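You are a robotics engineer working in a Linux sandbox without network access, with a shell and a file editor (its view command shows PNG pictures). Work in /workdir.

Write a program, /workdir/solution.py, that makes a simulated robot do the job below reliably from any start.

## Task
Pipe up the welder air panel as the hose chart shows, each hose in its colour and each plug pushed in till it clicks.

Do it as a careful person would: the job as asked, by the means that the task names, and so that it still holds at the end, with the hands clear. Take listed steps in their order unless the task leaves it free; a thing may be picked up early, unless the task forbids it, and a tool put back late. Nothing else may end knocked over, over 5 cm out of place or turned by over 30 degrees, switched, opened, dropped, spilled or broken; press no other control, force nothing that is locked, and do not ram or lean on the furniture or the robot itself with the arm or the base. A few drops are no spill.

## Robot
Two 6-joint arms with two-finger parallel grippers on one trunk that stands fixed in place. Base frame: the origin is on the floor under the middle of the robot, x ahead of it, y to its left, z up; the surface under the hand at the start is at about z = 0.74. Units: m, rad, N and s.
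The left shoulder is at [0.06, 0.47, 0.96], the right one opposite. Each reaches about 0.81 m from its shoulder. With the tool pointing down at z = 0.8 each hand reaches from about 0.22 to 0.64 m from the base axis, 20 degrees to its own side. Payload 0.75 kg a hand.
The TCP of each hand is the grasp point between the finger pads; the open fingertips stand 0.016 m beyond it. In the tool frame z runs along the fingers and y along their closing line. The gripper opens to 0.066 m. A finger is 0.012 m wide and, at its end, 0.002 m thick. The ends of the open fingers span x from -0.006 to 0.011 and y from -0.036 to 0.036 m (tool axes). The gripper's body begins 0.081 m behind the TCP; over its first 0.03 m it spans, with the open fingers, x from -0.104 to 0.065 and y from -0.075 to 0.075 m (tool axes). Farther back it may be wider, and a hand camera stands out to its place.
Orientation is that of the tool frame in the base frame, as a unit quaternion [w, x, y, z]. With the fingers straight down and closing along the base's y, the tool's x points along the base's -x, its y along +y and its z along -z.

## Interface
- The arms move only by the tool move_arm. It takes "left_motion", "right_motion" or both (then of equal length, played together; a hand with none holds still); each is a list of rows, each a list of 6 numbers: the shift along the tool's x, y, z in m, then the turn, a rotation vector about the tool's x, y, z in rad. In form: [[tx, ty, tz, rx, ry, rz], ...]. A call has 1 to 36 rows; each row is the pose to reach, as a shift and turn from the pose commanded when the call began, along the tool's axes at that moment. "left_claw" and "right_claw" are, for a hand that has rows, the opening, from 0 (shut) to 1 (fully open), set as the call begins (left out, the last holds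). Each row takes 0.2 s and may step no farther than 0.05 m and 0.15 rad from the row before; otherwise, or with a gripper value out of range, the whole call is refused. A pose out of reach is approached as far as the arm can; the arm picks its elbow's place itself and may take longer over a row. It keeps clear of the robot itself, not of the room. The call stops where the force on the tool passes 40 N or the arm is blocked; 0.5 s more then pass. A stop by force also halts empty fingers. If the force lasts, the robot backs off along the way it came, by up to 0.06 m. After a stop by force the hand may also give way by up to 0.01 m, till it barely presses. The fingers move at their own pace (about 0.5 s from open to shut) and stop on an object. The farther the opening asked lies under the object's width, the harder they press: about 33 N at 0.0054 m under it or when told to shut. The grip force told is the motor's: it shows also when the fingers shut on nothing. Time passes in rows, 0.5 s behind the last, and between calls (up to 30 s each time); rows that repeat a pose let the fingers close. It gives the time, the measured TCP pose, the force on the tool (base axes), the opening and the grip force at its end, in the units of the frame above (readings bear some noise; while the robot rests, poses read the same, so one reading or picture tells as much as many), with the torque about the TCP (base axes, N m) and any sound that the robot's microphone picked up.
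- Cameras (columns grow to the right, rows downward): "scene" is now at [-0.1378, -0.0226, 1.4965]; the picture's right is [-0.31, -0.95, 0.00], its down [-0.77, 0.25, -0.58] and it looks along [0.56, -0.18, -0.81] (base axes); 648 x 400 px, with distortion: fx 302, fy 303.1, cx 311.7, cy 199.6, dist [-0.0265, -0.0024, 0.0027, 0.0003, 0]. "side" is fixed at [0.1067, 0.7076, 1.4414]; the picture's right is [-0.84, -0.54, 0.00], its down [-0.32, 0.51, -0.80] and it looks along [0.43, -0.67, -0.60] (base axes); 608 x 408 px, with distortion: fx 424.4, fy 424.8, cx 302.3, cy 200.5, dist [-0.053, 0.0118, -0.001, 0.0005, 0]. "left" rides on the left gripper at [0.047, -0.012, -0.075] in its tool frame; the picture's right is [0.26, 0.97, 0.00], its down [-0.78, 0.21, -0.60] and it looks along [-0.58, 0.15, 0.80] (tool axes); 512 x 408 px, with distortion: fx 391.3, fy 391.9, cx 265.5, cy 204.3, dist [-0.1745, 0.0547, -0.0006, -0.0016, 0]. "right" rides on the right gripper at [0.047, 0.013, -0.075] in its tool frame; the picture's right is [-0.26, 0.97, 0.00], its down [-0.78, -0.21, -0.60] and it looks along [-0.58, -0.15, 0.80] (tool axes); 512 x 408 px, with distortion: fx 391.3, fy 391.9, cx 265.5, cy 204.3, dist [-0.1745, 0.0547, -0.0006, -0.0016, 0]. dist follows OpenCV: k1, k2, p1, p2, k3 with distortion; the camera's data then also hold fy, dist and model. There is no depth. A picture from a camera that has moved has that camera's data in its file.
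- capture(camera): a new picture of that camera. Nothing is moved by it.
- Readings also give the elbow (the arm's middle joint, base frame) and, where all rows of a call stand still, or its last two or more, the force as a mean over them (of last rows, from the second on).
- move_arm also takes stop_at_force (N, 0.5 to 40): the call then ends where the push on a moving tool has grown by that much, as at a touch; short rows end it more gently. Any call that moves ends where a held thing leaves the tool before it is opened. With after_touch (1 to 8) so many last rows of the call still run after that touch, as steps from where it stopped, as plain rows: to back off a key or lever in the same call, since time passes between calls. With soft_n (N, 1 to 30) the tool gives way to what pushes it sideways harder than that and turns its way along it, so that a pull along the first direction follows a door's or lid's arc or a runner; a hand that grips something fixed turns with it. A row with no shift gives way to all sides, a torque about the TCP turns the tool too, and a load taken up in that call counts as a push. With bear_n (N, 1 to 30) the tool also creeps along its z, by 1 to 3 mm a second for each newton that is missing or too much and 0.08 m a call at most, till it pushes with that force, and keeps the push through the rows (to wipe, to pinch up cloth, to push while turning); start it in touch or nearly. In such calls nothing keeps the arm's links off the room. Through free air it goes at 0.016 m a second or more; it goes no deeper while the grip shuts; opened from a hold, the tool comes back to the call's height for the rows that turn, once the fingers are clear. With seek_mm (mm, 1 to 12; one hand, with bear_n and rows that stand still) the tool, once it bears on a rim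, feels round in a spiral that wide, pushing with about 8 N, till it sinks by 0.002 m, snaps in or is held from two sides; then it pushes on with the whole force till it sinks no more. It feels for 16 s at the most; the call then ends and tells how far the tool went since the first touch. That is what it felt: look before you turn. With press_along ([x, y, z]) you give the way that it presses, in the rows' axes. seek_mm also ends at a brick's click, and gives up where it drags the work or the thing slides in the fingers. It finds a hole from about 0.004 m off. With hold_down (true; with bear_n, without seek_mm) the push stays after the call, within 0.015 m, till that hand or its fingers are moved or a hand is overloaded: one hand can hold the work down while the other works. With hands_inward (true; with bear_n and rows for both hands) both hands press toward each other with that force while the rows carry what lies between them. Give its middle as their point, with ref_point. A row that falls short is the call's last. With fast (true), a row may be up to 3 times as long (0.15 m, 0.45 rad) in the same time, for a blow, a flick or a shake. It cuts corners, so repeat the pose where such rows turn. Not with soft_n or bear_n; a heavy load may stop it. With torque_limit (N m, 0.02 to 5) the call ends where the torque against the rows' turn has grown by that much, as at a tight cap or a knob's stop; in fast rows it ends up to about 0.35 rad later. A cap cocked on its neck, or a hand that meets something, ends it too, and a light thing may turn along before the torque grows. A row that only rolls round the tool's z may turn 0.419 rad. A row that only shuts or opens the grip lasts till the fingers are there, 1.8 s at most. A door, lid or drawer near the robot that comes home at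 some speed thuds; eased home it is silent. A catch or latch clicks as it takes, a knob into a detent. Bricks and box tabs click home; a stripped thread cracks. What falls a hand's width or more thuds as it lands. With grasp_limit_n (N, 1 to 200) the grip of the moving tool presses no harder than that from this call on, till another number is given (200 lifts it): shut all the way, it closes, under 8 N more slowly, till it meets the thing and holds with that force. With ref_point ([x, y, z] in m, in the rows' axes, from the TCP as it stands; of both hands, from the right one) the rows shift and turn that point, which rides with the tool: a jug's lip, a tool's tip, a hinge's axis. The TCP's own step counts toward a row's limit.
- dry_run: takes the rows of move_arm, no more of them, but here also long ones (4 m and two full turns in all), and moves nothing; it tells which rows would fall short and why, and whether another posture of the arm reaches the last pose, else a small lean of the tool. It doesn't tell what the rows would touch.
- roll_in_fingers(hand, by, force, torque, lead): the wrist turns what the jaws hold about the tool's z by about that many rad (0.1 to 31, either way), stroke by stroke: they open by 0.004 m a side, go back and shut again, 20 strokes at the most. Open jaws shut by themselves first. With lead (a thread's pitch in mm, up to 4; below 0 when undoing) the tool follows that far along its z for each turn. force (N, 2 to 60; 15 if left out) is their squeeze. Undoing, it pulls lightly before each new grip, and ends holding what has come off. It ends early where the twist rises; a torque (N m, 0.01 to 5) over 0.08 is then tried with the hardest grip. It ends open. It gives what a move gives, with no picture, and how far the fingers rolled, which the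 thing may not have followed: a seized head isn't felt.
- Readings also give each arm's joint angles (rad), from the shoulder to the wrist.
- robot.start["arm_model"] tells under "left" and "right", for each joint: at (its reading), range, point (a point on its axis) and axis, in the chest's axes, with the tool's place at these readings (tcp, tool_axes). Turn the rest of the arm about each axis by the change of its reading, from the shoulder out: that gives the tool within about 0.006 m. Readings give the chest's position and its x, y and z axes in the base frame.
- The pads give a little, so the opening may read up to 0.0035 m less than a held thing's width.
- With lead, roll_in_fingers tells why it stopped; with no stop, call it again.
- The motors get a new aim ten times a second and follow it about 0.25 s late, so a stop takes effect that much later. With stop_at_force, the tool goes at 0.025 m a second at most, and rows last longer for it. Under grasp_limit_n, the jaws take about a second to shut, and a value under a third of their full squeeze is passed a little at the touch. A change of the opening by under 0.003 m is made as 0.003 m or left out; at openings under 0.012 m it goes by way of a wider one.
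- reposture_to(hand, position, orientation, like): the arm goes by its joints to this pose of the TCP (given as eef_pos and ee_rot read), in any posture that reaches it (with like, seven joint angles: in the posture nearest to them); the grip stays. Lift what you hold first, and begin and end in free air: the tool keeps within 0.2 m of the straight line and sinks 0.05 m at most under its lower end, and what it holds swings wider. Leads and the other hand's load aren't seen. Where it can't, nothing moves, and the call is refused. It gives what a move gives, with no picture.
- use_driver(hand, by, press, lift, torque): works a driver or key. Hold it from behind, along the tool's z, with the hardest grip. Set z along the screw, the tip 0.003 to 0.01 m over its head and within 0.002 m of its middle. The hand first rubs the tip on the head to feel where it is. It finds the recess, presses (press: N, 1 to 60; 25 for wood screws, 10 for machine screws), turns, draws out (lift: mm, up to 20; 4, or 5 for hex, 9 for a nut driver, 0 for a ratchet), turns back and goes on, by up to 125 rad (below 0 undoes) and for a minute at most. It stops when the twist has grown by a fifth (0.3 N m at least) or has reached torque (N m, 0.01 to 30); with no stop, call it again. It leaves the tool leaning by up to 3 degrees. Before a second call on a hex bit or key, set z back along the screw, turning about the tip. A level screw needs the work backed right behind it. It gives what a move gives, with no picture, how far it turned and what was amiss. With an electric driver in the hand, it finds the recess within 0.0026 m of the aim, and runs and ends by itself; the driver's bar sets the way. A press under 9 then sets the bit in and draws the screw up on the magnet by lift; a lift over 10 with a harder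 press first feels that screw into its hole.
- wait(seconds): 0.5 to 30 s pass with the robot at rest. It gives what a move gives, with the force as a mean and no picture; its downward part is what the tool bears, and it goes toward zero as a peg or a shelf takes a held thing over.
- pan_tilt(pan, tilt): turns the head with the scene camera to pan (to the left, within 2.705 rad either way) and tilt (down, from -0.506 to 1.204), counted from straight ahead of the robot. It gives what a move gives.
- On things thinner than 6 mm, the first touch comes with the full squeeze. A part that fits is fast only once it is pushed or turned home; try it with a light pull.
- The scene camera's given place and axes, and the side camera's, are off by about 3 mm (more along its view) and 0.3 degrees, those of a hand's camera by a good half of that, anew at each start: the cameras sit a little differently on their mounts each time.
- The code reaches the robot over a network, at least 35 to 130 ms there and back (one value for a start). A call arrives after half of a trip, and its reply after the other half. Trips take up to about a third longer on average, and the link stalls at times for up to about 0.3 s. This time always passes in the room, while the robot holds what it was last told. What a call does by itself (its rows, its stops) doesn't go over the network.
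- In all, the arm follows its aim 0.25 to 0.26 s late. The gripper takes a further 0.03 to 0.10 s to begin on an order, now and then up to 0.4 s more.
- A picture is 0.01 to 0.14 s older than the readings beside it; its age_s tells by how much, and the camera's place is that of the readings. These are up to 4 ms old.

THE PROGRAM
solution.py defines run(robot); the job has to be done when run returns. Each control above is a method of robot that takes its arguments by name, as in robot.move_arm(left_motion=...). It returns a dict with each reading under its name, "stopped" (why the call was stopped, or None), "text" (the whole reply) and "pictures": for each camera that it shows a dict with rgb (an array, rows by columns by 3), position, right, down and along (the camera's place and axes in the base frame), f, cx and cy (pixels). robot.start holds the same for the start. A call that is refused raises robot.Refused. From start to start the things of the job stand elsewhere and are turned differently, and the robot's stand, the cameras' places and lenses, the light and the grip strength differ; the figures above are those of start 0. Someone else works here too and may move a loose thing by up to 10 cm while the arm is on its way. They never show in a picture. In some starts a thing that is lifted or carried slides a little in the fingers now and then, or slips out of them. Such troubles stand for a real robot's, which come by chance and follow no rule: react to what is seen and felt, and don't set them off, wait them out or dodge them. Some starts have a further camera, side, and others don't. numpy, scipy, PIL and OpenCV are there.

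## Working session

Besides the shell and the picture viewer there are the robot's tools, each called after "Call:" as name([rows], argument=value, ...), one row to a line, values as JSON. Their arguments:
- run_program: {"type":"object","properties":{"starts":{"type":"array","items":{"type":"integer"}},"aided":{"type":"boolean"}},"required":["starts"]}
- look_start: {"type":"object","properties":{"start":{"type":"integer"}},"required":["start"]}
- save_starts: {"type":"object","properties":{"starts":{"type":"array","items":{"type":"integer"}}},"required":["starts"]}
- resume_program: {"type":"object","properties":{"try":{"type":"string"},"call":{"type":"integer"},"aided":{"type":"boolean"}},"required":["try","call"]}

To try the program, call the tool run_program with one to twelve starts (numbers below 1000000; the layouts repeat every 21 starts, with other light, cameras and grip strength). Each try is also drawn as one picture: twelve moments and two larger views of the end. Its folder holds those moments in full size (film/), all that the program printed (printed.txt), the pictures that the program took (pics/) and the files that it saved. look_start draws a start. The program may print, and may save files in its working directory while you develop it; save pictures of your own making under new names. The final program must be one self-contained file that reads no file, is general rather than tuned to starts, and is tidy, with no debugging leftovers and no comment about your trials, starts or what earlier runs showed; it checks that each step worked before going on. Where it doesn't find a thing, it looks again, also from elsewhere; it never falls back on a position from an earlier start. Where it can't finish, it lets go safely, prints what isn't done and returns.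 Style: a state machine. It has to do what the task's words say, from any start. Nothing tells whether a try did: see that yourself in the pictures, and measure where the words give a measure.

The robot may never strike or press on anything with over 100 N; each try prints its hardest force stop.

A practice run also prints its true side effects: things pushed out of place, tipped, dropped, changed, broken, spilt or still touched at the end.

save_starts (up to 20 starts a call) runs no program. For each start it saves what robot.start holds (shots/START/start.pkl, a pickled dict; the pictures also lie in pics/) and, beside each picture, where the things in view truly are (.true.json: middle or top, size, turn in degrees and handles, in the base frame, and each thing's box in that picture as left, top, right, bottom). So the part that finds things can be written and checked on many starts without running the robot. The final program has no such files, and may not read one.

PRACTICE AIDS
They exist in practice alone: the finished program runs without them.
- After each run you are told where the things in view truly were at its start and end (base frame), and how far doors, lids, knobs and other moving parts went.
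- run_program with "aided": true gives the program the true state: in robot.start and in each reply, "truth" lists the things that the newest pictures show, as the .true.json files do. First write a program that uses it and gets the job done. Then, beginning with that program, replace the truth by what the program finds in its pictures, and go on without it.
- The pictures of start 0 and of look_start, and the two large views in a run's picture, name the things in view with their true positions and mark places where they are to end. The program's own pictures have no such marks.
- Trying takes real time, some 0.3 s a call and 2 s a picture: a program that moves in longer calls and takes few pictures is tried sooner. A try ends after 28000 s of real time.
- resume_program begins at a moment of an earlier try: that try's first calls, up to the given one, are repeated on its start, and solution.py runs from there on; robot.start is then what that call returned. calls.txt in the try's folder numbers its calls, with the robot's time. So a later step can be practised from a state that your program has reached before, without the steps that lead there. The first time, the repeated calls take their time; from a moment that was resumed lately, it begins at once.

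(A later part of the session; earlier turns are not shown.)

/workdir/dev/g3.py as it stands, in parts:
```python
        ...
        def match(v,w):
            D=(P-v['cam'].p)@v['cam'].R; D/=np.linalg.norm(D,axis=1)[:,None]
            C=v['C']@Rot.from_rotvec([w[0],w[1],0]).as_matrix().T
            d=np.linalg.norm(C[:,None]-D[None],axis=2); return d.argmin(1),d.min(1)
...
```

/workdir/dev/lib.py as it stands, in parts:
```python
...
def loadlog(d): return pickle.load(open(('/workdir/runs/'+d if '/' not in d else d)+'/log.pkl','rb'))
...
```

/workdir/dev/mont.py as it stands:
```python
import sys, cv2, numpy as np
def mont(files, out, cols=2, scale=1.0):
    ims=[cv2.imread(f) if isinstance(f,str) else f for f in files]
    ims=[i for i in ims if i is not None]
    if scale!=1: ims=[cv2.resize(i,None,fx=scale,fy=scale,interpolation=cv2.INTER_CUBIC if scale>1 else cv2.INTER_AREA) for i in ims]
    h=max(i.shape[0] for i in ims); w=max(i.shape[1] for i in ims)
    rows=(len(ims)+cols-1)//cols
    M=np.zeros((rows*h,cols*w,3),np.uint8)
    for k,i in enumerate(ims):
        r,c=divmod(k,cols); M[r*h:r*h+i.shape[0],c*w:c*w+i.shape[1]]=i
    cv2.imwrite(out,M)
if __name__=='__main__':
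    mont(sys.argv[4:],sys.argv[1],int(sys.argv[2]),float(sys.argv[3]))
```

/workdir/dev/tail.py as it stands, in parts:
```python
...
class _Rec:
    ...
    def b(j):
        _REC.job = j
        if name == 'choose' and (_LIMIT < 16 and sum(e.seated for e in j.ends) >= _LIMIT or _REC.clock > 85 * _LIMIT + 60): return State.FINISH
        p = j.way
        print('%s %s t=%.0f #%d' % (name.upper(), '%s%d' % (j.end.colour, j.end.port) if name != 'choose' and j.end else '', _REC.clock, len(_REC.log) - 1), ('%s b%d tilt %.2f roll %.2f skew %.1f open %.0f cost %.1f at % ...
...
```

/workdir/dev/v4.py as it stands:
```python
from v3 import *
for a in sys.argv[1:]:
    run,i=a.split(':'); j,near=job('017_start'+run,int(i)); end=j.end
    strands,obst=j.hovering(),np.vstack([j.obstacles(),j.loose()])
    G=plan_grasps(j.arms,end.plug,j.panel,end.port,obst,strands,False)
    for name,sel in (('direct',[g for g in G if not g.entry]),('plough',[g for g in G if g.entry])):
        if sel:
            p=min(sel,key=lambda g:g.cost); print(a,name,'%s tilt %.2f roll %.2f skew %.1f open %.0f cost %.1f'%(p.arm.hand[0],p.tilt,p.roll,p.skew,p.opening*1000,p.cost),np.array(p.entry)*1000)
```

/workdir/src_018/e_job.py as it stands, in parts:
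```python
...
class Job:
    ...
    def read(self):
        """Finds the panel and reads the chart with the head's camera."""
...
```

```bash
cd /workdir/dev; F() { sed 's/\]o0/]/; s/ \[[0-9]* [a-z]* [-0-9.]* s[0-9.]*\]//g' | cut -c1-170; }; python tr.py 018_start67 0 460 | F; sed -i "s/'017_start'/'018_start'/" c3.py v3.py v4.py; python c3.py 5 67:256 67:279 67:296 67:325 67:339 67:356 67:371 67:397 67:420 67:435 75:581 75:620 75:683 75:700 75:739
```

```text
red12 t=65 #23 r 0.00 c0.0 at [-116 -149 7]/3/1 s0.99 leash 97 >[-140 -488 8] g4.8
blue0 t=108 #44 l 0.00 c0.0 at [-107 224 6]/9/0 s0.99 leash 97 >[-140 72 8] g4.4
green10 t=152 #62 l 0.00 c1.0 at [-70 160 7]/2/1 s0.96 leash 121 >[-140 -192 8] g5.2
yellow4 t=190 #80 l 0.00 c0.0 at [-149 167 7]/-9/-1 s0.93 leash 97 >[-140 -112 8] g4.4
red2 t=231 #101 l b-1 0.85 c4.0 at [-93 335 7]/1/1 s0.92 >[-50 356 8] g14.8 {0.1,0.1>14.9 f32/15!}
red1 t=268 #132 l 0.55 c1.9 at [-70 377 5]/40/2 s1.00 g14.8 {-0.9,-0.3>14.6 f41/14}
red1 t=303 #162 l 0.55 r-0.48 c2.6 at [-15 309 50]/-1/-1 s0.80 g14.8 <#170   heard:!> {?,?>15.7 f27/8}
blue3 t=327 #177 l 0.45 o21 c6.3 at [-61 17 7]/-17/1 s0.93 >[-71 83 8]o1 g15.2 {0.1,0.2>16.9 f32/14!}
blue0 t=376 #213 l 0.25 c4.3 at [-34 275 8]/50/2 s0.77 leash 133 g4.4
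 SET_DOWN blue0 t=385 #222
blue0 t=419 #241 l b-1 0.85 r0.12 k0.2 o26 c14.3 at [-37 194 8]/-14/-5 s0.94 entry [32 -22] g0.0
 !t=419 #241 grasp: the fingers closed to 0.0 mm
blue0 t=449 #256 l 0.00 o17 c21.2 at [-29 211 8]/-24/3 s0.67 leash 115 g4.4
 SET_DOWN blue0 t=457 #264 <#265 stop r6>
15
```

View /workdir/pics/a.png

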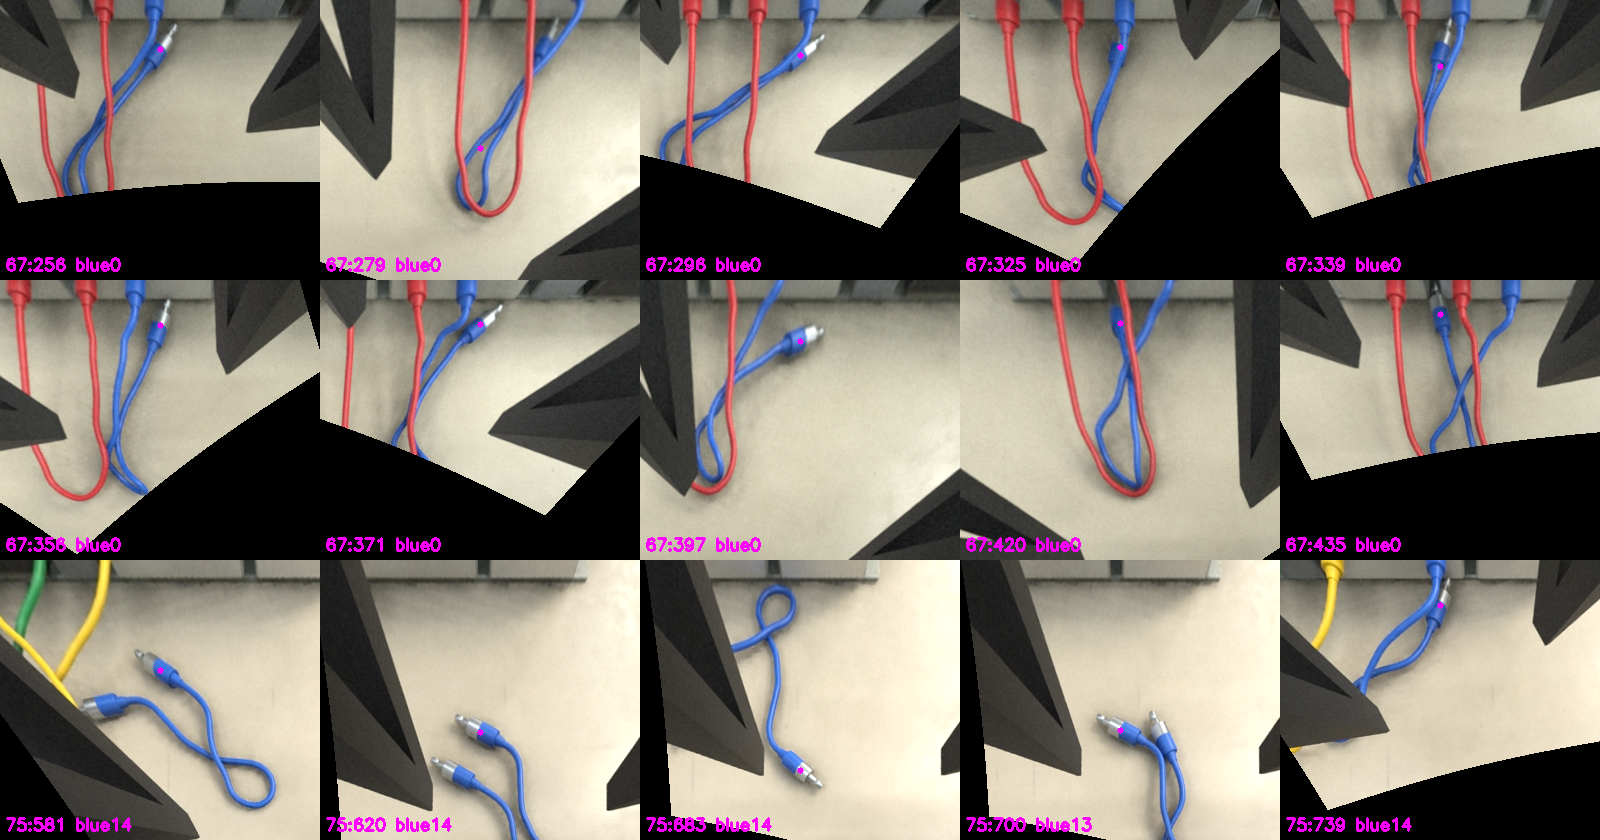

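```bash
cd /workdir/dev; F() { sed 's/\]o0/]/; s/ \[[0-9]* [a-z]* [-0-9.]* s[0-9.]*\]//g' | cut -c1-140; }; for s in $(seq 66 77); do python tr.py 018_start$s | F | grep entry | sed "s/^/$s /"; done; awk '/t=1193 #739/{f=1} f{print}' ../runs/018_start75/trace.txt | sed -n 8,50p | cut -c1-150
```

```text
66 black5 t=1061 #602 l 0.75 r-0.12 k-0.6 o42 c29.3 at [-25 125 7]/56/-1 s0.80 entry [32 42] g0.0
66 blue3 t=1398 #848 l 0.55 r0.12 k0.2 o32 c11.2 at [-67 241 7]/-30/-5 s0.62 entry [32 -42] g11.8
66 blue3 t=1428 #864 l 0.75 r0.12 k0.4 o37 c15.4 at [-46 237 8]/-29/-3 s0.96 entry [32 -42] g0.0
66 blue3 t=1506 #908 l 0.75 r0.12 k0.2 o32 c13.6 at [-54 338 9]/-9/-16 s0.92 entry [50 -20] g0.0
66 blue3 t=1535 #924 l 0.85 r-0.06 k-0.2 o32 c11.1 at [-22 356 8]/-31/-8 s0.80 entry [32 42] <#926 stop r1>
66 blue3 t=1637 #974 l 0.75 r0.06 c19.9 at [-34 383 8]/1/-12 s0.82 entry [32 42] g0.0
66 blue3 t=1662 #986 l 0.85 o21 c26.3 at [-33 365 9]/3/-10 s0.74 entry [32 42] g0.0
67 blue0 t=419 #241 l b-1 0.85 r0.12 k0.2 o26 c14.3 at [-37 194 8]/-14/-5 s0.94 entry [32 -22] g0.0
67 blue0 t=486 #279 l 0.25 k-0.2 o26 c18.2 at [-128 285 8]/142/1 s0.62 entry [32 42] g0.0
67 blue0 t=629 #356 l b-1 0.85 r0.12 k0.2 o32 c28.2 at [-25 203 7]/-18/1 s0.95 entry [32 -42] g4.8
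67 black6 t=892 #521 l 0.65 r0.06 c4.2 at [-26 91 7]/9/-0 s0.85 entry [32 -22] g14.8 {-1.2,1.0>15.8 f41/12}
68 blue3 t=718 #486 l 0.75 r0.06 c6.9 at [-23 385 7]/-4/-1 s0.91 entry [50 0] g14.6 {-0.5,-0.2>15.8 f24/12!}
72 yellow7 t=677 #463 l 0.75 r-0.12 k-0.4 o31 c23.6 at [-27 224 8]/46/1 s0.98 entry [32 42] g0.0
72 yellow7 t=762 #504 r 0.75 r-0.12 o44 c15.6 at [-78 221 7]/53/2 s0.78 entry [32 42] g4.3
72 yellow7 t=800 #522 l 0.75 r-0.06 k-0.2 o49 c16.2 at [-81 232 8]/57/1 s0.94 entry [32 42] g14.7 {-1.3,0.5>15.2 f24/17!}
73 green10 t=446 #281 r 0.75 r0.06 k0.2 o32 c7.2 at [-23 29 6]/2/1 s0.93 entry [32 22] g14.7 {-0.3,0.4>16.3 f32/13!}
73 red12 t=946 #647 r b-1 0.85 o44 c6.9 at [-16 -434 8]/-10/1 s0.92 entry [50 0] g14.9 {-0.7,-0.2>14.4 f24/14!}
75 blue14 t=1193 #739 r b-1 0.85 r0.06 o21 c30.1 at [-25 -252 7]/-20/1 s0.93 entry [70 0] g5.9
76 red15 t=621 #295 r 0.35 k0.2 o49 c10.8 at [-139 -317 8]/-100/-3 s0.83 entry [32 22] g15.0 {-0.7,0.1>16.6 f32/14!}
76 blue3 t=1222 #735 l 0.75 r0.06 o44 c6.8 at [-14 391 7]/-3/-0 s0.90 entry [32 22] <#736 stop r10>
76 blue3 t=1248 #747 l b-1 0.85 r-0.06 c12.4 at [-17 378 8]/-1/2 s0.92 entry [50 20] g11.5
77 green8 t=400 #235 r 0.85 r0.12 k0.2 o32 c9.6 at [-19 -42 7]/-46/0 s0.92 entry [32 -42] g16.6
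RECOVER blue14 t=1202 #745 
    grip gap 24.1 force 0.9
    move r [452 -334 880] err [-0.2 2.0 0.4] F [-0 -0 -6] gap 23.8 q [0.64 0.20 2.27 1.64 -0.67 -0.81]
CHOOSE  t=1206 #747 
FIND blue14 t=1206 #747 
    #748 reposture_to  
    move r [415 -309 909] err [-0.9 -0.7 -0.9] F [-6 -3 -1] gap 66.1 q [0.42 0.21 1.82 0.01 1.12 0.59]
  #750 look rings [12, 14, 15] 
      *14 blue [-23 -295 8]/-69/0 s0.90  
CHOOSE  t=1210 #750 
PLAN blue14 t=1210 #750 
PEER blue14 t=1210 #750 
    move r [426 -345 911] err [0.4 0.1 0.1] F [8 3 -2] gap 66.1 q [0.32 0.20 1.82 0.01 1.11 0.02]
  #752 look rings [12, 14] 
      *14 blue [-23 -295 8]/-69/1 s0.97  
PLAN blue14 t=1214 #752 
plan, blue plug for port 15: there is no room for the fingers
RECOVER blue14 t=1214 #752 
CHOOSE  t=1214 #752 
FIND blue14 t=1214 #752 
    move r [460 -302 910] err [-0.5 -1.1 -1.0] F [-8 -4 -2] gap 66.1 q [0.39 0.34 1.62 0.02 1.18 0.99]
  #754 look rings [12, 14] 
      *14 blue [-24 -295 8]/-70/0 s0.81  
CHOOSE  t=1221 #754 
PLAN blue14 t=1221 #754 
plan, blue plug for port 15: there is no room for the fingers
RECOVER blue14 t=1221 #754 
CHOOSE  t=1221 #754 
FIND blue14 t=1221 #754 
    move r [438 -334 911] err [0.8 0.0 -0.0] F [10 4 -1] gap 66.1 q [0.34 0.24 1.76 0.01 1.14 0.43]
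  #756 look rings [12, 14, 15] 
      *14 blue [-23 -295 8]/-68/0 s0.94  
CHOOSE  t=1227 #756 
PLAN blue14 t=1227 #756 
plan, blue plug for port 15: there is no room for the fingers
RECOVER blue14 t=1227 #756 
CHOOSE  t=1227 #756 
FIND blue14 t=1227 #756 
    move r [437 -384 910] err [0.6 -0.6 -0.2] F [9 4 -1] gap 66.1 q [0.22 0.20 1.82 0.02 1.11 -0.36]
  #758 look rings [12, 14] 
      *14 blue [-23 -295 7]/-69/1 s0.94  
CHOOSE  t=1233 #758 
PLAN blue14 t=1233 #758 
```

```bash
cd /workdir/dev; F() { sed 's/\]o0/]/; s/ \[[0-9]* [a-z]* [-0-9.]* s[0-9.]*\]//g' | cut -c1-130; }; python tr.py 018_start66 | F | grep -v "^ SET_DOWN [a-z0-9]* t=[0-9]* #[0-9]*$" | tail -72
```

```text
red12 t=62 #23 r 0.00 c0.0 at [-173 -49 8]/1/-0 s0.94 leash 97 >[-140 -488 8] g4.5
blue3 t=107 #44 l 0.00 c0.0 at [-87 259 7]/-18/-0 s0.94 leash 97 >[-140 488 8] g4.5
yellow7 t=144 #62 l 0.00 c0.2 at [-139 157 7]/8/1 s0.97 leash 115 >[-140 288 8] g4.8
 !t=184 #84 plan: there is no room for the fingers x5
black6 t=255 #102 r 0.00 c0.0 at [-34 -118 7]/-28/0 s0.73 leash 97 >[-140 -48 8] g4.8
green10 t=317 #133 l 0.25 c0.9 at [-38 -75 7]/-43/-0 s0.88 leash 115 >[-140 32 8] g5.0
black6 t=364 #155 r 0.00 c0.0 at [-140 -57 7]/15/2 s0.79 leash 97 >[-140 -72 8] g4.5
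green8 t=402 #175 l 0.00 c0.0 at [-28 112 7]/20/1 s0.94 leash 97 >[-140 8 8] g4.3
black6 t=439 #195 l 0.55 r-0.12 k-0.4 o37 c9.7 at [-64 6 7]/40/2 s0.77 >[-55 -47 8]o1 g21.0
 !t=439 #195 grasp: the fingers closed to 21.0 mm
black6 t=466 #209 l 0.65 r-0.12 k-0.2 o32 c5.3 at [-56 5 6]/30/2 s0.77 >[-55 -47 8]o1 g21.0
 !t=466 #209 grasp: the fingers closed to 21.0 mm
black6 t=493 #223 l 0.55 r-0.12 k-0.2 o32 c8.1 at [-53 2 6]/29/2 s0.77 >[-55 -47 8]o1 g21.1
 !t=493 #223 grasp: the fingers closed to 21.1 mm
black5 t=525 #239 r 0.00 c0.3 at [-22 -93 7]/8/2 s0.89 leash 121 >[-140 -88 8] g4.3
black6 t=564 #259 r 0.75 o21 c18.4 at [-143 -80 8]/11/-2 s0.78 >[-55 -47 8]o1 g4.3
 !t=564 #259 grasp: the fingers closed to 4.3 mm
 !t=586 #271 plan: there is no room for the fingers x2
black5 t=624 #281 l 0.50 c5.2 at [-63 -64 8]/-2/2 s0.69 leash 61 >[-140 192 8] g4.8
green10 t=666 #301 r 0.65 c0.2 at [-41 -21 7]/3/1 s0.95 >[-63 3 8] g14.8 {2.3,1.2>15.1 f41/13}
green10 t=703 #333 r 0.55 c0.0 at [-12 -117 49]/0/-1 s0.87 g14.8 <#341   heard:!> {?,?>18.2 f27/7}
green8 t=723 #348 r 0.55 r-0.06 c2.0 at [-82 18 7]/44/1 s0.96 g14.8 {0.4,0.3>16.0 f41/17 STOP}
green8 t=761 #381 r 0.65 r0.24 c1.0 at [-15 -21 51]/0/-2 s0.88 <#387   heard:!> g14.6
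black6 t=787 #396 l 0.55 o21 c2.2 at [-142 180 7]/18/2 s0.71 >[-55 173 8] g4.2
 !t=787 #396 grasp: the fingers closed to 4.2 mm
yellow11 t=810 #408 r 0.55 c0.0 at [-135 -212 8]/-11/1 s0.98 >[-32 -251 8]o1 g14.7 {0.5,0.0>16.4 f32/14!}
yellow9 t=848 #439 r 0.55 c0.2 at [-82 -287 8]/-47/-0 s0.96 g14.7 {0.6,-0.2>13.3 f41/15 STOP}
yellow9 t=888 #473 r 0.55 c0.3 at [-17 -64 51]/2/-2 s0.87 g14.6 {?,?>16.4 f37/13!}
blue13 t=914 #489 r 0.55 r-0.06 c0.6 at [-100 -329 8]/-12/0 s0.95 >[-40 -345 8] g14.8 {-0.1,0.3>16.8 f41/15!}
blue14 t=953 #521 r 0.55 c0.5 at [-87 -381 7]/-48/-0 s0.96 g14.7 {0.2,-0.6>15.3 f41/15}
blue14 t=990 #552 r 0.55 r-0.24 c0.7 at [-13 -309 50]/1/-1 s0.84 g14.8 {?,?>16.8 f37/13!}
black6 t=1016 #569 l 0.55 r0.06 c1.0 at [-114 151 7]/-11/3 s0.73 >[-40 153 8] g15.0 {-0.7,-0.7>17.1 f32/18!}
black5 t=1061 #602 l 0.75 r-0.12 k-0.6 o42 c29.3 at [-25 125 7]/56/-1 s0.80 entry [32 42] g0.0
 !t=1061 #602 grasp: the fingers closed to 0.0 mm
black5 t=1100 #621 r 0.50 c43.0 at [-24 122 7]/52/-15 s0.94 leash 151 g0.0
 !t=1100 #621 grasp: the fingers closed to 0.0 mm
black5 t=1126 #635 l 0.85 r-0.12 k-0.2 o32 c7.5 at [-44 141 9]/60/-13 s0.76 g14.8 {0.4,-0.4>16.5 f41/15!}
yellow4 t=1167 #666 l 0.55 r0.06 o21 c6.5 at [-133 285 8]/8/0 s0.97 >[-48 271 8]o1 g14.6 {-0.5,0.1>14.2 f32/15!}
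yellow7 t=1203 #695 l 0.55 r-0.06 c1.4 at [-97 300 8]/56/1 s0.98 g14.4 {0.4,-0.1>15.7 f32/18!}
red2 t=1244 #726 l 0.65 r-0.06 k-0.2 o32 c2.6 at [-73 367 7]/-25/0 s0.93 >[-55 365 8] g15.0 {0.7,-0.6>17.1 f32/15!}
red1 t=1285 #757 l 0.65 r-0.06 c1.7 at [-28 391 6]/23/1 s0.95 g14.8 {0.5,0.2>15.5 f41/16}
red1 t=1321 #788 l 0.55 r0.24 c0.7 at [-12 309 49]/0/-0 s0.88 g14.7 <#796   heard:!> {?,?>18.1 f27/7}
blue0 t=1340 #803 l 0.55 r0.12 k0.2 o32 c3.7 at [-109 375 7]/-5/1 s0.98 >[-55 461 8]o1 g15.0 {-0.7,-0.6>17.1 f41/18!}
blue3 t=1398 #848 l 0.55 r0.12 k0.2 o32 c11.2 at [-67 241 7]/-30/-5 s0.62 entry [32 -42] g11.8
 !t=1398 #848 grasp: the fingers closed to 11.8 mm
blue3 t=1428 #864 l 0.75 r0.12 k0.4 o37 c15.4 at [-46 237 8]/-29/-3 s0.96 entry [32 -42] g0.0
 !t=1428 #864 grasp: the fingers closed to 0.0 mm
blue3 t=1465 #882 l 0.00 c2.9 at [-28 234 8]/-21/1 s0.93 leash 115 g4.2
 SET_DOWN blue3 t=1473 #890 <#891   heard: pop>
blue3 t=1506 #908 l 0.75 r0.12 k0.2 o32 c13.6 at [-54 338 9]/-9/-16 s0.92 entry [50 -20] g0.0
 !t=1506 #908 grasp: the fingers closed to 0.0 mm
blue3 t=1535 #924 l 0.85 r-0.06 k-0.2 o32 c11.1 at [-22 356 8]/-31/-8 s0.80 entry [32 42] <#926 stop r1>
 !t=1535 #924 grasp: the fingers were held up
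 !t=1555 #937 approach: the plug is not where it was x2
blue3 t=1602 #953 l 0.00 c2.4 at [-26 349 8]/-33/-12 s0.88 leash 121 g4.5
 SET_DOWN blue3 t=1608 #959 <#960 stop r19>
blue3 t=1637 #974 l 0.75 r0.06 c19.9 at [-34 383 8]/1/-12 s0.82 entry [32 42] g0.0
 !t=1637 #974 grasp: the fingers closed to 0.0 mm
blue3 t=1662 #986 l 0.85 o21 c26.3 at [-33 365 9]/3/-10 s0.74 entry [32 42] g0.0
 !t=1662 #986 grasp: the fingers closed to 0.0 mm
blue3 t=1693 #1004 l 0.00 c0.9 at [-25 358 8]/25/-6 s0.80 leash 97 g4.3
 SET_DOWN blue3 t=1700 #1011 <#1012   heard: pop>
blue3 t=1718 #1018 l 0.55 r0.06 o44 c0.5 at [-111 536 10]/40/7 s0.90 g14.4 {-0.9,0.1>17.8 f41/19!}
red15 t=1766 #1054 r b-1 0.75 r-0.06 o21 c10.4 at [-136 -519 9]/-4/2 s0.83 >[-63 -471 8]o1 g14.8 {0.9,-0.8>15.9 f32/14!}
red12 t=1806 #1084 r 0.55 c0.0 at [-127 -522 8]/-68/-0 s0.93 g14.7 {0.6,0.1>15.6 f32/14!}
 INSPECT  t=1836 #1111 [
red1 t=1866 #1134 l 0.75 r0.06 k-0.2 o32 c3.3 at [-28 412 7]/34/2 s0.92 g14.8 {-0.3,-0.3>16.4 f37/16!}
 !t=1896 #1165 approach: the plug is not where it was x3
blue0 t=1953 #1183 l 0.45 r-0.06 k0.2 o49 c3.4 at [-116 295 10]/58/-17 s0.96 g14.4 {0.2,0.1>14.8 f41/18}
blue0 t=1989 #1214 l 0.35 r-0.24 o44 c2.5 at [-16 350 49]/2/0 s0.83 g14.4 {?,?>15.7 f48/4 STOP}
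 INSPECT  t=2006 #1230 [
```

```bash
cd /workdir/dev; awk '/t=772 #435/{f=1} f{print} /t=845 #488/{exit}' ../runs/018_start67/trace.txt | grep -E "move |look|grip|stopped in" | grep -v "^[a-z]*, " | sed 's/(the readings.*//; s/the force on the tool passed its limit//' | cut -c1-150 | head -48; python - <<'E'
from lib import *
L=loadlog('018_start67'); print([ (i,e[0],round(e[2]['clock'])) for i,e in enumerate(L) if 430<=i<=490 and e[2]['pictures']])
E
ls ../runs/018_start67/film; ls ../runs/018_start67/pics | wc -l
```

```text
    move l [517 376 764] err [-7.0 -3.0 -4.6] F [-24 2 11] gap 25.6 q [0.32 0.59 2.19 0.53 -0.46 -0.28]
    #437 move_arm  stopped in row 1 (left hand):  at 40 N 
    grip gap 14.4 force 31.3
    #439 move_arm  stopped in row 9 (left hand): the held thing left the tool; the commanded pose is now the measured one
    move l [480 446 805] err [-11.5 -36.0 32.3] F [4 -1 -3] gap 0.0 q [0.27 0.25 2.40 0.65 -0.38 -0.49]
    grip gap 24.0 force 0.1
    #442 move_arm  stopped in row 3 (left hand):  at 54 N 
    move l [447 410 880] err [23.4 2.2 -12.7] F [6 -1 -4] gap 24.0 q [0.27 0.16 2.42 0.69 -0.39 -0.49]
    #448 move_arm  stopped in row 3 (left hand):  at 59 N 
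    move l [374 437 992] err [112.5 -42.8 -124.0] F [11 -0 -13] gap 65.6 q [0.16 0.18 2.16 0.22 0.25 -0.19]
    #450 move_arm  stopped in row 3 (left hand):  at 54 N 
    move l [370 394 992] err [111.9 2.4 -132.4] F [9 -1 -13] gap 65.6 q [0.16 0.20 2.14 0.12 0.33 -0.08]
    grip gap 65.6 force 0.0
    #453 move_arm  stopped in row 2 (left hand):  at 40 N 
    move l [480 398 880] err [6.7 3.4 -18.0] F [10 -1 -10] gap 65.6 q [0.15 0.20 2.12 0.11 0.34 -0.06]
    #455 move_arm  stopped in row 3 (left hand):  at 64 N 
    move l [381 369 992] err [102.9 32.7 -135.0] F [10 -2 -11] gap 65.6 q [0.15 0.22 2.09 0.05 0.42 0.07]
    grip gap 65.6 force 0.1
    #458 move_arm  stopped in row 2 (left hand):  at 41 N 
    move l [480 404 880] err [5.4 2.8 -22.0] F [9 -1 -9] gap 65.6 q [0.15 0.22 2.07 0.03 0.44 0.10]
    #460 move_arm  stopped in row 3 (left hand):  at 57 N 
    move l [372 432 992] err [108.3 -22.1 -141.5] F [7 -1 -11] gap 65.6 q [0.14 0.24 2.05 0.04 0.49 0.05]
    grip gap 65.6 force 0.2
    #463 move_arm  stopped in row 2 (left hand):  at 45 N 
    move l [478 411 880] err [5.7 -0.4 -26.5] F [9 -1 -8] gap 65.6 q [0.14 0.25 2.03 0.03 0.52 0.09]
    #465 move_arm  stopped in row 3 (left hand):  at 56 N 
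    move l [369 400 992] err [105.7 10.8 -148.0] F [5 -1 -11] gap 65.6 q [0.14 0.27 2.03 0.01 0.57 0.13]
    grip gap 65.6 force 0.1
    #468 move_arm  stopped in row 3 (left hand):  at 42 N 
    move l [474 412 880] err [6.6 1.1 -31.3] F [8 -2 -8] gap 65.6 q [0.14 0.27 1.99 -0.01 0.61 0.17]
    #470 move_arm  stopped in row 3 (left hand):  at 62 N 
    move l [381 368 992] err [90.7 46.9 -150.1] F [5 2 -12] gap 65.6 q [0.15 0.29 1.98 -0.04 0.66 0.29]
    grip gap 65.6 force 0.0
    #473 move_arm  stopped in row 3 (left hand):  at 43 N 
    move l [471 415 880] err [5.2 3.2 -34.1] F [8 0 -9] gap 65.6 q [0.14 0.29 1.96 -0.05 0.69 0.32]
    #475 move_arm  stopped in row 3 (left hand):  at 60 N 
    move l [369 419 992] err [99.8 2.9 -153.4] F [5 -0 -11] gap 65.6 q [0.13 0.31 1.96 -0.04 0.72 0.30]
    grip gap 65.6 force 0.1
    #478 move_arm  stopped in row 3 (left hand):  at 45 N 
    move l [468 422 880] err [5.2 2.2 -36.5] F [7 -0 -9] gap 65.6 q [0.13 0.31 1.93 -0.05 0.75 0.34]
    #480 move_arm  stopped in row 3 (left hand):  at 63 N 
    move l [376 378 992] err [89.6 45.6 -154.2] F [4 1 -11] gap 65.6 q [0.13 0.32 1.93 -0.05 0.78 0.40]
    grip gap 65.6 force 0.2
    #483 move_arm  stopped in row 3 (left hand):  at 44 N 
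    move l [466 424 880] err [4.2 3.2 -37.2] F [6 0 -9] gap 65.6 q [0.13 0.33 1.90 -0.06 0.82 0.45]
    move l [309 70 911] err [0.0 1.5 -1.2] F [-6 10 -2] gap 65.6 q [1.02 0.46 1.42 -0.01 1.29 1.00]
  #486 look rings [4, 5, 6, 7, 8, 9, 10] 
    move l [387 90 793] err [0.6 2.6 1.2] F [-4 6 4] gap 38.8 q [1.05 0.61 1.73 -0.87 0.68 1.66]
00_0s.png
01_37s.png
02_99s.png
03_152s.png
04_234s.png
05_366s.png
06_522s.png
07_804s.png
08_943s.png
09_1110s.png
10_1364s.png
11_1463s.png
336Traceback (most recent call last):
  File "<stdin>", line 2, in <module>
KeyError: 'clock'
```

```bash
cd /workdir; python - <<'E'
import cv2
a=cv2.imread('runs/018_start67/film/07_804s.png'); print(a.shape)
cv2.imwrite('pics/a.png',a)
E
```

```text
(400, 640, 3)
```

View /workdir/pics/a.png

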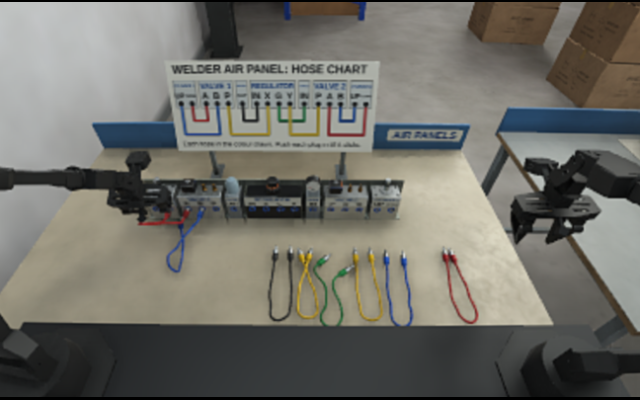

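```bash
cd /workdir/dev; cat > s1.py <<'E'
import re,glob,sys,numpy as np
rows=[]; first=[]
for f in sorted(sum((glob.glob('/workdir/runs/%s_start*/trace.txt'%r) for r in sys.argv[1:]),[])):
    T=open(f).read(); parts=re.split(r'(?m)^(?=GRASP )',T)[1:]; seen=set()
    for p in parts:
        h=p.split('\n')[0]; m=re.match(r'GRASP (\D+)(\d+) t=(\d+) #(\d+) \w b(\S+) tilt (\S+).*cost (\S+) at \[(\S+) (\S+) (\S+)\]',h)
        body=re.split(r'(?m)^CHOOSE',p)[0]; cost=float(m.group(7)); z=float(m.group(10))
        second='land' not in h and z<30; leash='leash' in h
        if second and m.group(2) not in seen: seen.add(m.group(2)); first.append(99 if leash else cost)
        if leash or z>30: continue
        rows.append((second,'entry' in h,cost,'\nINSERT' in body,'stopped in' in body.split('\nALIGN')[0]))
R=np.array(rows,float)
for name,sel in (('first',R[:,0]==0),('second',(R[:,0]==1)&(R[:,1]==0)),('plough',R[:,1]==1)):
    print(name,end=': ')
    for lo,hi in ((0,3),(3,5),(5,7),(7,10),(10,13),(13,17),(17,25),(25,999)):
        r=R[sel&(R[:,2]>=lo)&(R[:,2]<hi)]; print('%d-%d %d/%d(%d)'%(lo,hi,r[:,3].sum(),len(r),r[:,4].sum()),end='  ')
    print()
F=np.array(first); print(len(F),[(t,int((F>t).sum())) for t in (3,5,7,10,13,17,25,98)])
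E
python s1.py 017; python s1.py 018; python s1.py 016 017 018
```

```text
first: 0-3 56/56(1)  3-5 18/18(0)  5-7 9/9(0)  7-10 12/12(0)  10-13 1/1(0)  13-17 0/0(0)  17-25 0/0(0)  25-999 0/0(0)  
second: 0-3 73/74(0)  3-5 5/8(0)  5-7 8/10(0)  7-10 7/9(0)  10-13 0/0(0)  13-17 1/1(0)  17-25 0/2(0)  25-999 2/5(0)  
plough: 0-3 0/0(0)  3-5 0/0(0)  5-7 0/0(0)  7-10 0/0(0)  10-13 0/0(0)  13-17 0/0(0)  17-25 0/0(0)  25-999 0/0(0)  
96 [(3, 26), (5, 20), (7, 15), (10, 9), (13, 9), (17, 9), (25, 9), (98, 8)]
first: 0-3 49/52(1)  3-5 17/17(0)  5-7 13/15(0)  7-10 10/13(0)  10-13 7/7(0)  13-17 0/1(0)  17-25 0/1(0)  25-999 0/0(0)  
second: 0-3 67/67(0)  3-5 12/14(1)  5-7 3/3(0)  7-10 6/6(0)  10-13 2/2(0)  13-17 0/0(0)  17-25 0/0(0)  25-999 0/4(1)  
plough: 0-3 0/0(0)  3-5 1/1(0)  5-7 2/3(1)  7-10 1/2(0)  10-13 1/4(1)  13-17 1/5(0)  17-25 0/3(0)  25-999 0/4(0)  
97 [(3, 34), (5, 24), (7, 20), (10, 14), (13, 11), (17, 11), (25, 11), (98, 8)]
first: 0-3 105/108(2)  3-5 35/35(0)  5-7 22/24(0)  7-10 22/25(0)  10-13 8/8(0)  13-17 0/1(0)  17-25 0/1(0)  25-999 0/0(0)  
second: 0-3 140/168(0)  3-5 17/22(1)  5-7 11/13(0)  7-10 13/15(0)  10-13 2/2(0)  13-17 1/1(0)  17-25 0/2(0)  25-999 2/9(1)  
plough: 0-3 0/0(0)  3-5 1/1(0)  5-7 2/3(1)  7-10 1/2(0)  10-13 1/4(1)  13-17 1/5(0)  17-25 0/3(0)  25-999 0/4(0)  
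203 [(3, 60), (5, 44), (7, 35), (10, 23), (13, 20), (17, 20), (25, 20), (98, 16)]
```

```bash
cd /workdir; sed -n '/^def crowding/,/^def plan_insertion/p; /    def way_in/,/^def plan_leashes/p' src_017/d_plan.py; sed -n '/    def strands/,/    def look/p; /    def approach/,/    def carry/p' src_017/e_job.py; cat dev/x*.py | head -60; ls dev
```

```text
def crowding(tool, opening, obstacles):
    """How badly the gripper meets the obstacles, or catches them, when it closes on a plug from this opening."""
    x, y, z = ((obstacles[:, :3] - tool[:3, 3]) @ tool[:3, :3]).T
    y, rise = np.abs(y) - opening / 2, np.clip((17 * MM - z) / (67 * MM), 0, 1.5)
    edgewise = np.max([-3 * MM - 19 * MM * rise - x, x - 7 * MM - 13 * MM * rise, z - 17 * MM], axis=0)
    fingers = np.maximum(edgewise, y - 1.5 * MM - 28.5 * MM * rise)
    body = np.max([-0.104 - x, x - 0.065, y + opening / 2 - 0.075, z + 0.081], axis=0)
    clearance = np.minimum(fingers, body) - obstacles[:, 3]
    if np.any((clearance < 0.5 * MM) & (obstacles[:, 4] >= RIGID)):
        return np.inf
    caught = np.maximum(edgewise, y) < 2 * MM + np.minimum(obstacles[:, 3], HOSE_RADIUS)
    touches = obstacles[:, 4] * (np.clip(4 * MM - clearance, 0, 9 * MM) / (2.5 * MM)) ** 2
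    return np.max(touches, initial=0) + min(caught @ np.where(obstacles[:, 3] > 0, 12, 4), 28)


def plan_insertion(arm, branch, held, panel, port, obstacles):
    def way_in(self):
        """The poses by which the fingers come close, and those through which they then feel for the bench.

        In a tight spot they come down behind the sleeve and slide forward, so that they cannot land on a plug.
        """
        tool, touching = self.pose(), (4, 1.5, -0.5) + (-2.5, -4) * self.on_bench
        if self.on_bench and not self.leash and self.opening < GRIP_OPENING:
            coming = [shifted(tool, MM * (up * UP - back * self.target.axis)) for back, up in ((44, 21), (22, 10), (6, 6))]
        else:
            coming, touching = [backed(tool, 0.025), backed(tool, 0.015)], (8,) + touching
        return coming, [backed(tool, back * MM) for back in touching]

    def costed(self, obstacles):
        """The same, with the cost of the arm's posture and of what is in the way."""
        tool = self.pose()
        cost = self.cost + crowding(tool, self.opening, obstacles)
        if cost < np.inf:
            cost += strain(self.arm, [tool, backed(tool, 0.04), shifted(tool, 0.07 * UP)], self.branch)
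        return self._replace(cost=cost)


def plan_grasps(arms, plug, panel, port, obstacles):
    """The ways to take the plug, each costed together with pushing it into its port."""
    lying = plug.seam[2] < TABLE_Z + 3 * PLUG_RADIUS
    rolls = np.linspace(-1, 1, 5) * (0.12 if lying else 0.48)
    skews = (0,) if panel.depth(plug, port) > 0 else (0, -0.2, 0.2, -0.4, 0.4, -0.6, 0.6)
    nearby = obstacles[np.linalg.norm(obstacles[:, :2] - plug.seam[:2], axis=1) < 0.2]
    grasps = []
    for arm, branch, tilt in itertools.product(arms, (1, -1), np.arange(0.25, 0.86, 0.1)):
        held = plug.moved(np.linalg.inv(grip_pose(plug, tilt)))
        cost = min(plan_insertion(arm, branch, held, panel, port, obstacles)[0], 16)
        cost += ((tilt - 0.58) / 0.17) ** 2 + (branch < 0)
        for roll, skew, opening in itertools.product(rolls, skews, (GRIP_OPENING, TIGHT_OPENING)):
            extra = (roll / rolls[-1]) ** 2 + (skew / 0.17) ** 2 + 1.5 * (opening < GRIP_OPENING)
            grasps.append(Grasp(cost + extra, arm, branch, tilt, roll, skew, opening + 0.025 * abs(skew), plug).costed(nearby))
    return grasps


def plan_leashes(arms, plug, strand, length, obstacles):
    def strands(self):
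        """The hoses around the present plug, as obstacles: those from the ports, and loose ones of other colours."""
        plug, middle = self.end.plug, self.end.plug.at(-0.04)
        colours = {end.colour for end in self.others() if not (end.seated and end.partner.seated)
                   and gaps(middle[None], [course(end.plug, end.partner.plug)])[0] < 0.15}
        rows = [hovering_balls(trace_hose(self.views, seated, 0.17)) for seated in self.seated_plugs()
                if abs((seated.seam - middle) @ self.panel.left) < 0.19]
        return np.vstack(rows + [balls(find_strands(self.views, self.panel, plug.seam, colours - {plug.colour}), 0.0, 0.2)])

    def look(self):
    def approach(self):
        """Plans the grasp, brings the hand close and measures the plug from there.

        The hose is taken instead to lay it elsewhere: by plan, or because its second plug is hard to take.
        """
        end, obstacles = self.end, np.vstack([self.obstacles(), self.strands()])
        relaying, grasps = self.step is not None and self.step.port is None, []
        if not relaying:
            grasps += plan_grasps(self.arms, end.plug, self.panel, end.port, obstacles)
        if relaying or end.partner.seated and self.panel.depth(end.plug, end.port) < 0:
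            arms, length, longest = ([self.step.arm], RELAY_LEASH, 0.11) if relaying else (self.arms, 0.04, 0.14)
            grasps += plan_leashes(arms, end.plug, trace_hose(self.views, end.plug, longest), length, obstacles)
        costs = [grasp.cost + (grasp.arm is not self.arm) + 7 * end.repeats(grasp) + (10 + 2 * end.relays) * (grasp.leash > 0)
                 for grasp in grasps]
        plan = grasps[np.argmin(costs + min(end.snags, 4) * self.chance.random(len(grasps)))]
        if end.looks < (3 if plan.leash and not relaying else 2 if plan.cost > 9 else 1):
            return State.PEER
        if plan.cost == np.inf or self.step is not None and plan.cost > 15 + 3 * end.setbacks:
            raise Trouble("there is no room for the fingers")

        self.use(plan.arm)
        arm, near = plan.arm, backed(plan.pose(), 0.04)
        high = raised(arm, backed(near, 0.03), near[2, 3] + 0.075, plan.branch)
        if arm.astray or arm.branch != plan.branch or np.linalg.norm((arm.tool - near)[:2, 3]) > 0.15:
            self.reach(raised(arm, high, high[2, 3] + 0.03, plan.branch), plan.branch)
        arm.travel([high, backed(near, 0.02), near], opening=plan.opening + 12 * MM * (not plan.leash))
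        before, view = end.plug, self.look()
        self.note(view, [end.colour])
        if end.seated:
            return State.RELEASE
        if np.linalg.norm(end.plug.seam - before.seam) > 8 * MM or end.plug.axis @ before.axis < 0.97:
            raise Trouble("the plug is not where it was")
        self.plan = plan._replace(target=centred(view, plan.target) if plan.leash else end.plug)
        return State.GRASP

    def grasp(self):
        """Goes down along the fingers and closes them on the plug's sleeve, or on its hose."""
        arm, plan, goal = self.arm, self.plan, self.plan.pose()
        self.views, arm.clicked = [], False
        for end in self.ends:
            end.fresh, end.looks = False, 0
        self.end.attempts.append(plan.target.at(GRIP_STATION))
        coming, touching = plan.way_in()
        arm.travel(coming, step=0.016, opening=plan.opening)
        arm.feel(touching)
        if (goal - arm.tool)[:3, 3] @ goal[:3, 2] > 7 * MM:
            raise Trouble("the fingers were held up")
        arm.grip(0)
        if not (MM < arm.gap < 7.5 * MM if plan.leash else abs(arm.gap - GRIP_GAP) < 0.8 * MM):
            raise Trouble(f"the fingers closed to {arm.gap / MM:.1f} mm")
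        held = plan.target.moved(np.linalg.inv(goal if plan.on_bench else arm.tool))
        axis = unit(held.axis * [1, 0, 1])
        arm.held = Plug(held.colour, held.at(GRIP_STATION) * [1, 0, 1] + (plan.leash - GRIP_STATION) * axis, axis)
        self.roll, self.misses = plan.roll, 0
        if plan.leash:
            return State.SET_DOWN if self.step is None else State.RELAY
        depth = self.panel.depth(plan.target, self.end.port)
        if depth > 6 * MM and self.end.setbacks % 2:
            arm.move([shifted(arm.tool, 1.5 * MM * self.panel.inward)])
            return State.INSERT
        return State.ALIGN if depth > 0 else State.CARRY

    def carry(self):
def _pre(j): j.arm.look()
_wrap(Job, 'release', before=_pre)
_wrap(Job, 'recover', before=_pre)
def _choose(j):
    if j.end is not None: return State.FINISH
    j.end = [e for e in j.ends if e.port == 1][0]; return State.FIND
Job.choose = _choose
def _carry(j):
    a = j.arm; T0 = a.tool; c0 = place(T0, GRIP)
    y = min(t['centre'][1] for t in _REC.start['truth'] if t['name'] == 'red hose plug')
    variant = {227: 0, 261: 1, 371: 2, 296: 3}.get(int(round(y * 1000)), 0)
    def go(dx, dy, dz, roll=0.0, yaw=0.0, pitch=0.0):
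        R = upright(heading(yaw, pitch)) @ turn([roll, 0, 0]) @ a.held.axes().T
        try: a.travel([pose(R, c0 + np.array([dx, dy, dz]) - R @ GRIP)], step=0.03)
        except Trouble as e: print('EXP skip', dx, dy, dz, e); return
        _REC.capture(camera='side' if 'side' in _REC.start['pictures'] and variant >= 2 else 'scene')
        print('EXP #%d' % (len(_REC.log) - 1), _n([dx, dy, dz], d=0), roll, yaw, pitch, ' | '.join('%s %.0f %.0f' % (_n(t['centre'], d=0), (t['yaw'] + 270) % 360 - 180, 90 - t['tilt']) for t in _REC.truth if t['name'] == 'red hose plug'))
    if variant < 2:
        h = (0.04, 0.077)[variant]
        go(0, 0, h)
        for dy in (0.04, 0.08, 0.12, 0.16, 0.2, 0.16, 0.12, 0.08): go(0, dy, h)
        for dx in (-0.04, -0.08, -0.04, 0, 0.03): go(dx, 0.08, h)
        for dy in (0.04, 0, -0.04, -0.08): go(0.03, dy, h)
    elif variant == 2:
        for h in (0.04, 0.08, 0.12, 0.16, 0.2, 0.25, 0.3): go(0, 0, h)
        go(0, 0, 0.3, -0.4); go(0, 0, 0.3, 0.4)
        for h in (0.3, 0.2, 0.12, 0.04): go(0, -0.08, h)
    else:
        go(0, 0, 0.04, 0, 0.35); go(0, 0, 0.04); go(0, 0, 0.04, 0.45); go(0, 0, 0.04, -0.45); go(0, 0, 0.04)
        for h in (0.04, 0.08, 0.12, 0.16, 0.2): go(0, 0, h, 0, 0, -0.5)
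        go(0, 0.1, 0.2, 0, 0, -0.5); go(0, 0.1, 0.1, 0, 0, -0.3); go(0, 0.1, 0.04)
    a.held = None; a.grip(0.04)
    return State.FINISH
Job.carry = _carry
_VAR = [0]
def _watch(j, point):
    other = [a for a in j.arms if a is not j.arm][0]
    best = None
    for dy in (0.42, 0.5, 0.6):
        for dx in (0.0, -0.1):
            eye = np.array([0.33 + dx, point[1] - j.arm.side * dy, 0.93]); along = unit(np.array([0.33, point[1], 0.86]) - eye)
            for spin in np.arange(0, 6.28, 0.3):
                right = unit(np.cross(along, UP)); cam = pose(np.column_stack([right, np.cross(along, right), along]) @ turn(UP * spin), eye)
                tool = cam @ np.linalg.inv(other.mount)
                c = strain(other, [tool], 1) + dy + 50 * (tool[2, 3] < 0.85)
                if best is None or c < best[0]: best = (c, tool)
    print('watch', best[0])
    if best[0] < 40: other.jump(other.solve(best[1], 1))
    return other
def _relay(j):
    arm, end, step, panel = j.arm, j.end, j.step, j.panel
    k = _VAR[0]; _VAR[0] += 1
    print('RELAY variant', k, 't=%.0f' % _REC.clock)
    lane = panel.local(np.array([step.landing.seam, step.goal.seam]))
    path = relay_path(arm, arm.held, panel, step.goal, step.landing)
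    table = [((0.08, 0, .175), (0.06, 0.3, .125), (0.03, 0.8, .065), (0, 1, .005)),
             ((0.08, -0.3, .175), (0.06, -0.3, .12), (0.03, -0.3, .06), (0.015, -0.3, .02), (0, 1.3, .005)),
             ((0.08, -0.3, .175), (0.06, -0.3, .12), (0.03, 0, .075), (0.015, 1.3, .05), (0, 1.3, .005)),
             ((0.08, -0.5, .175), (0.06, 0.3, .125), (0.03, 1.3, .065), (0, 1.5, .005))][k % 4]
    tools = [holding(arm.held, lying(panel, end.colour, lane[1, 0] + a, lane[0, 1] + b * (lane[1, 1] - lane[0, 1])), c) for a, b, c in table]
_alt.py
_core.py
b1.py
b2.py
b3.py
b4.py
b5.py
b6.py
b7.py
ba0.pkl
ba1.pkl
ba5.pkl
blk.pkl
blk_grid.pkl
blk_low.pkl
blk_old.pkl
blk_rel.pkl
blk_ridge.pkl
c0.py
c1.py
c2.py
c3.py
cr.py
e1.py
e2.py
ed.py
g1.py
g2.py
g3.py
g4.py
g5.py
g6.py
g7.py
g8.py
g9.py
geo.py
h1.py
h2.py
h3.py
h4.py
i1.py
i2.py
i3.py
i4.py
k1.py
k2.py
k3.py
k4.py
k5.py
k6.py
k7.py
k8.py
k9.py
lay.py
lib.py
m1.png
m2.png
mont.py
o1.py
o2.py
p1.py
p2.py
p3.py
q1.py
q2.py
q3.py
q4.py
q5.py
q6.py
q7.py
r1.py
r2.py
replay.py
s1.py
s2.py
s3.py
s4.py
s5.py
s6.py
show.py
stub.py
t1.py
t2.py
tail.py
tr.py
v1.py
v2.py
v3.py
v4.py
x1.py
x2.py
x20.py
x21.py
x22.py
x3.py
x4.py
z1.py
z2.py
z3.py
z4.py
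z5.py
z6.py
z7.py
z8.py
z9.py
```

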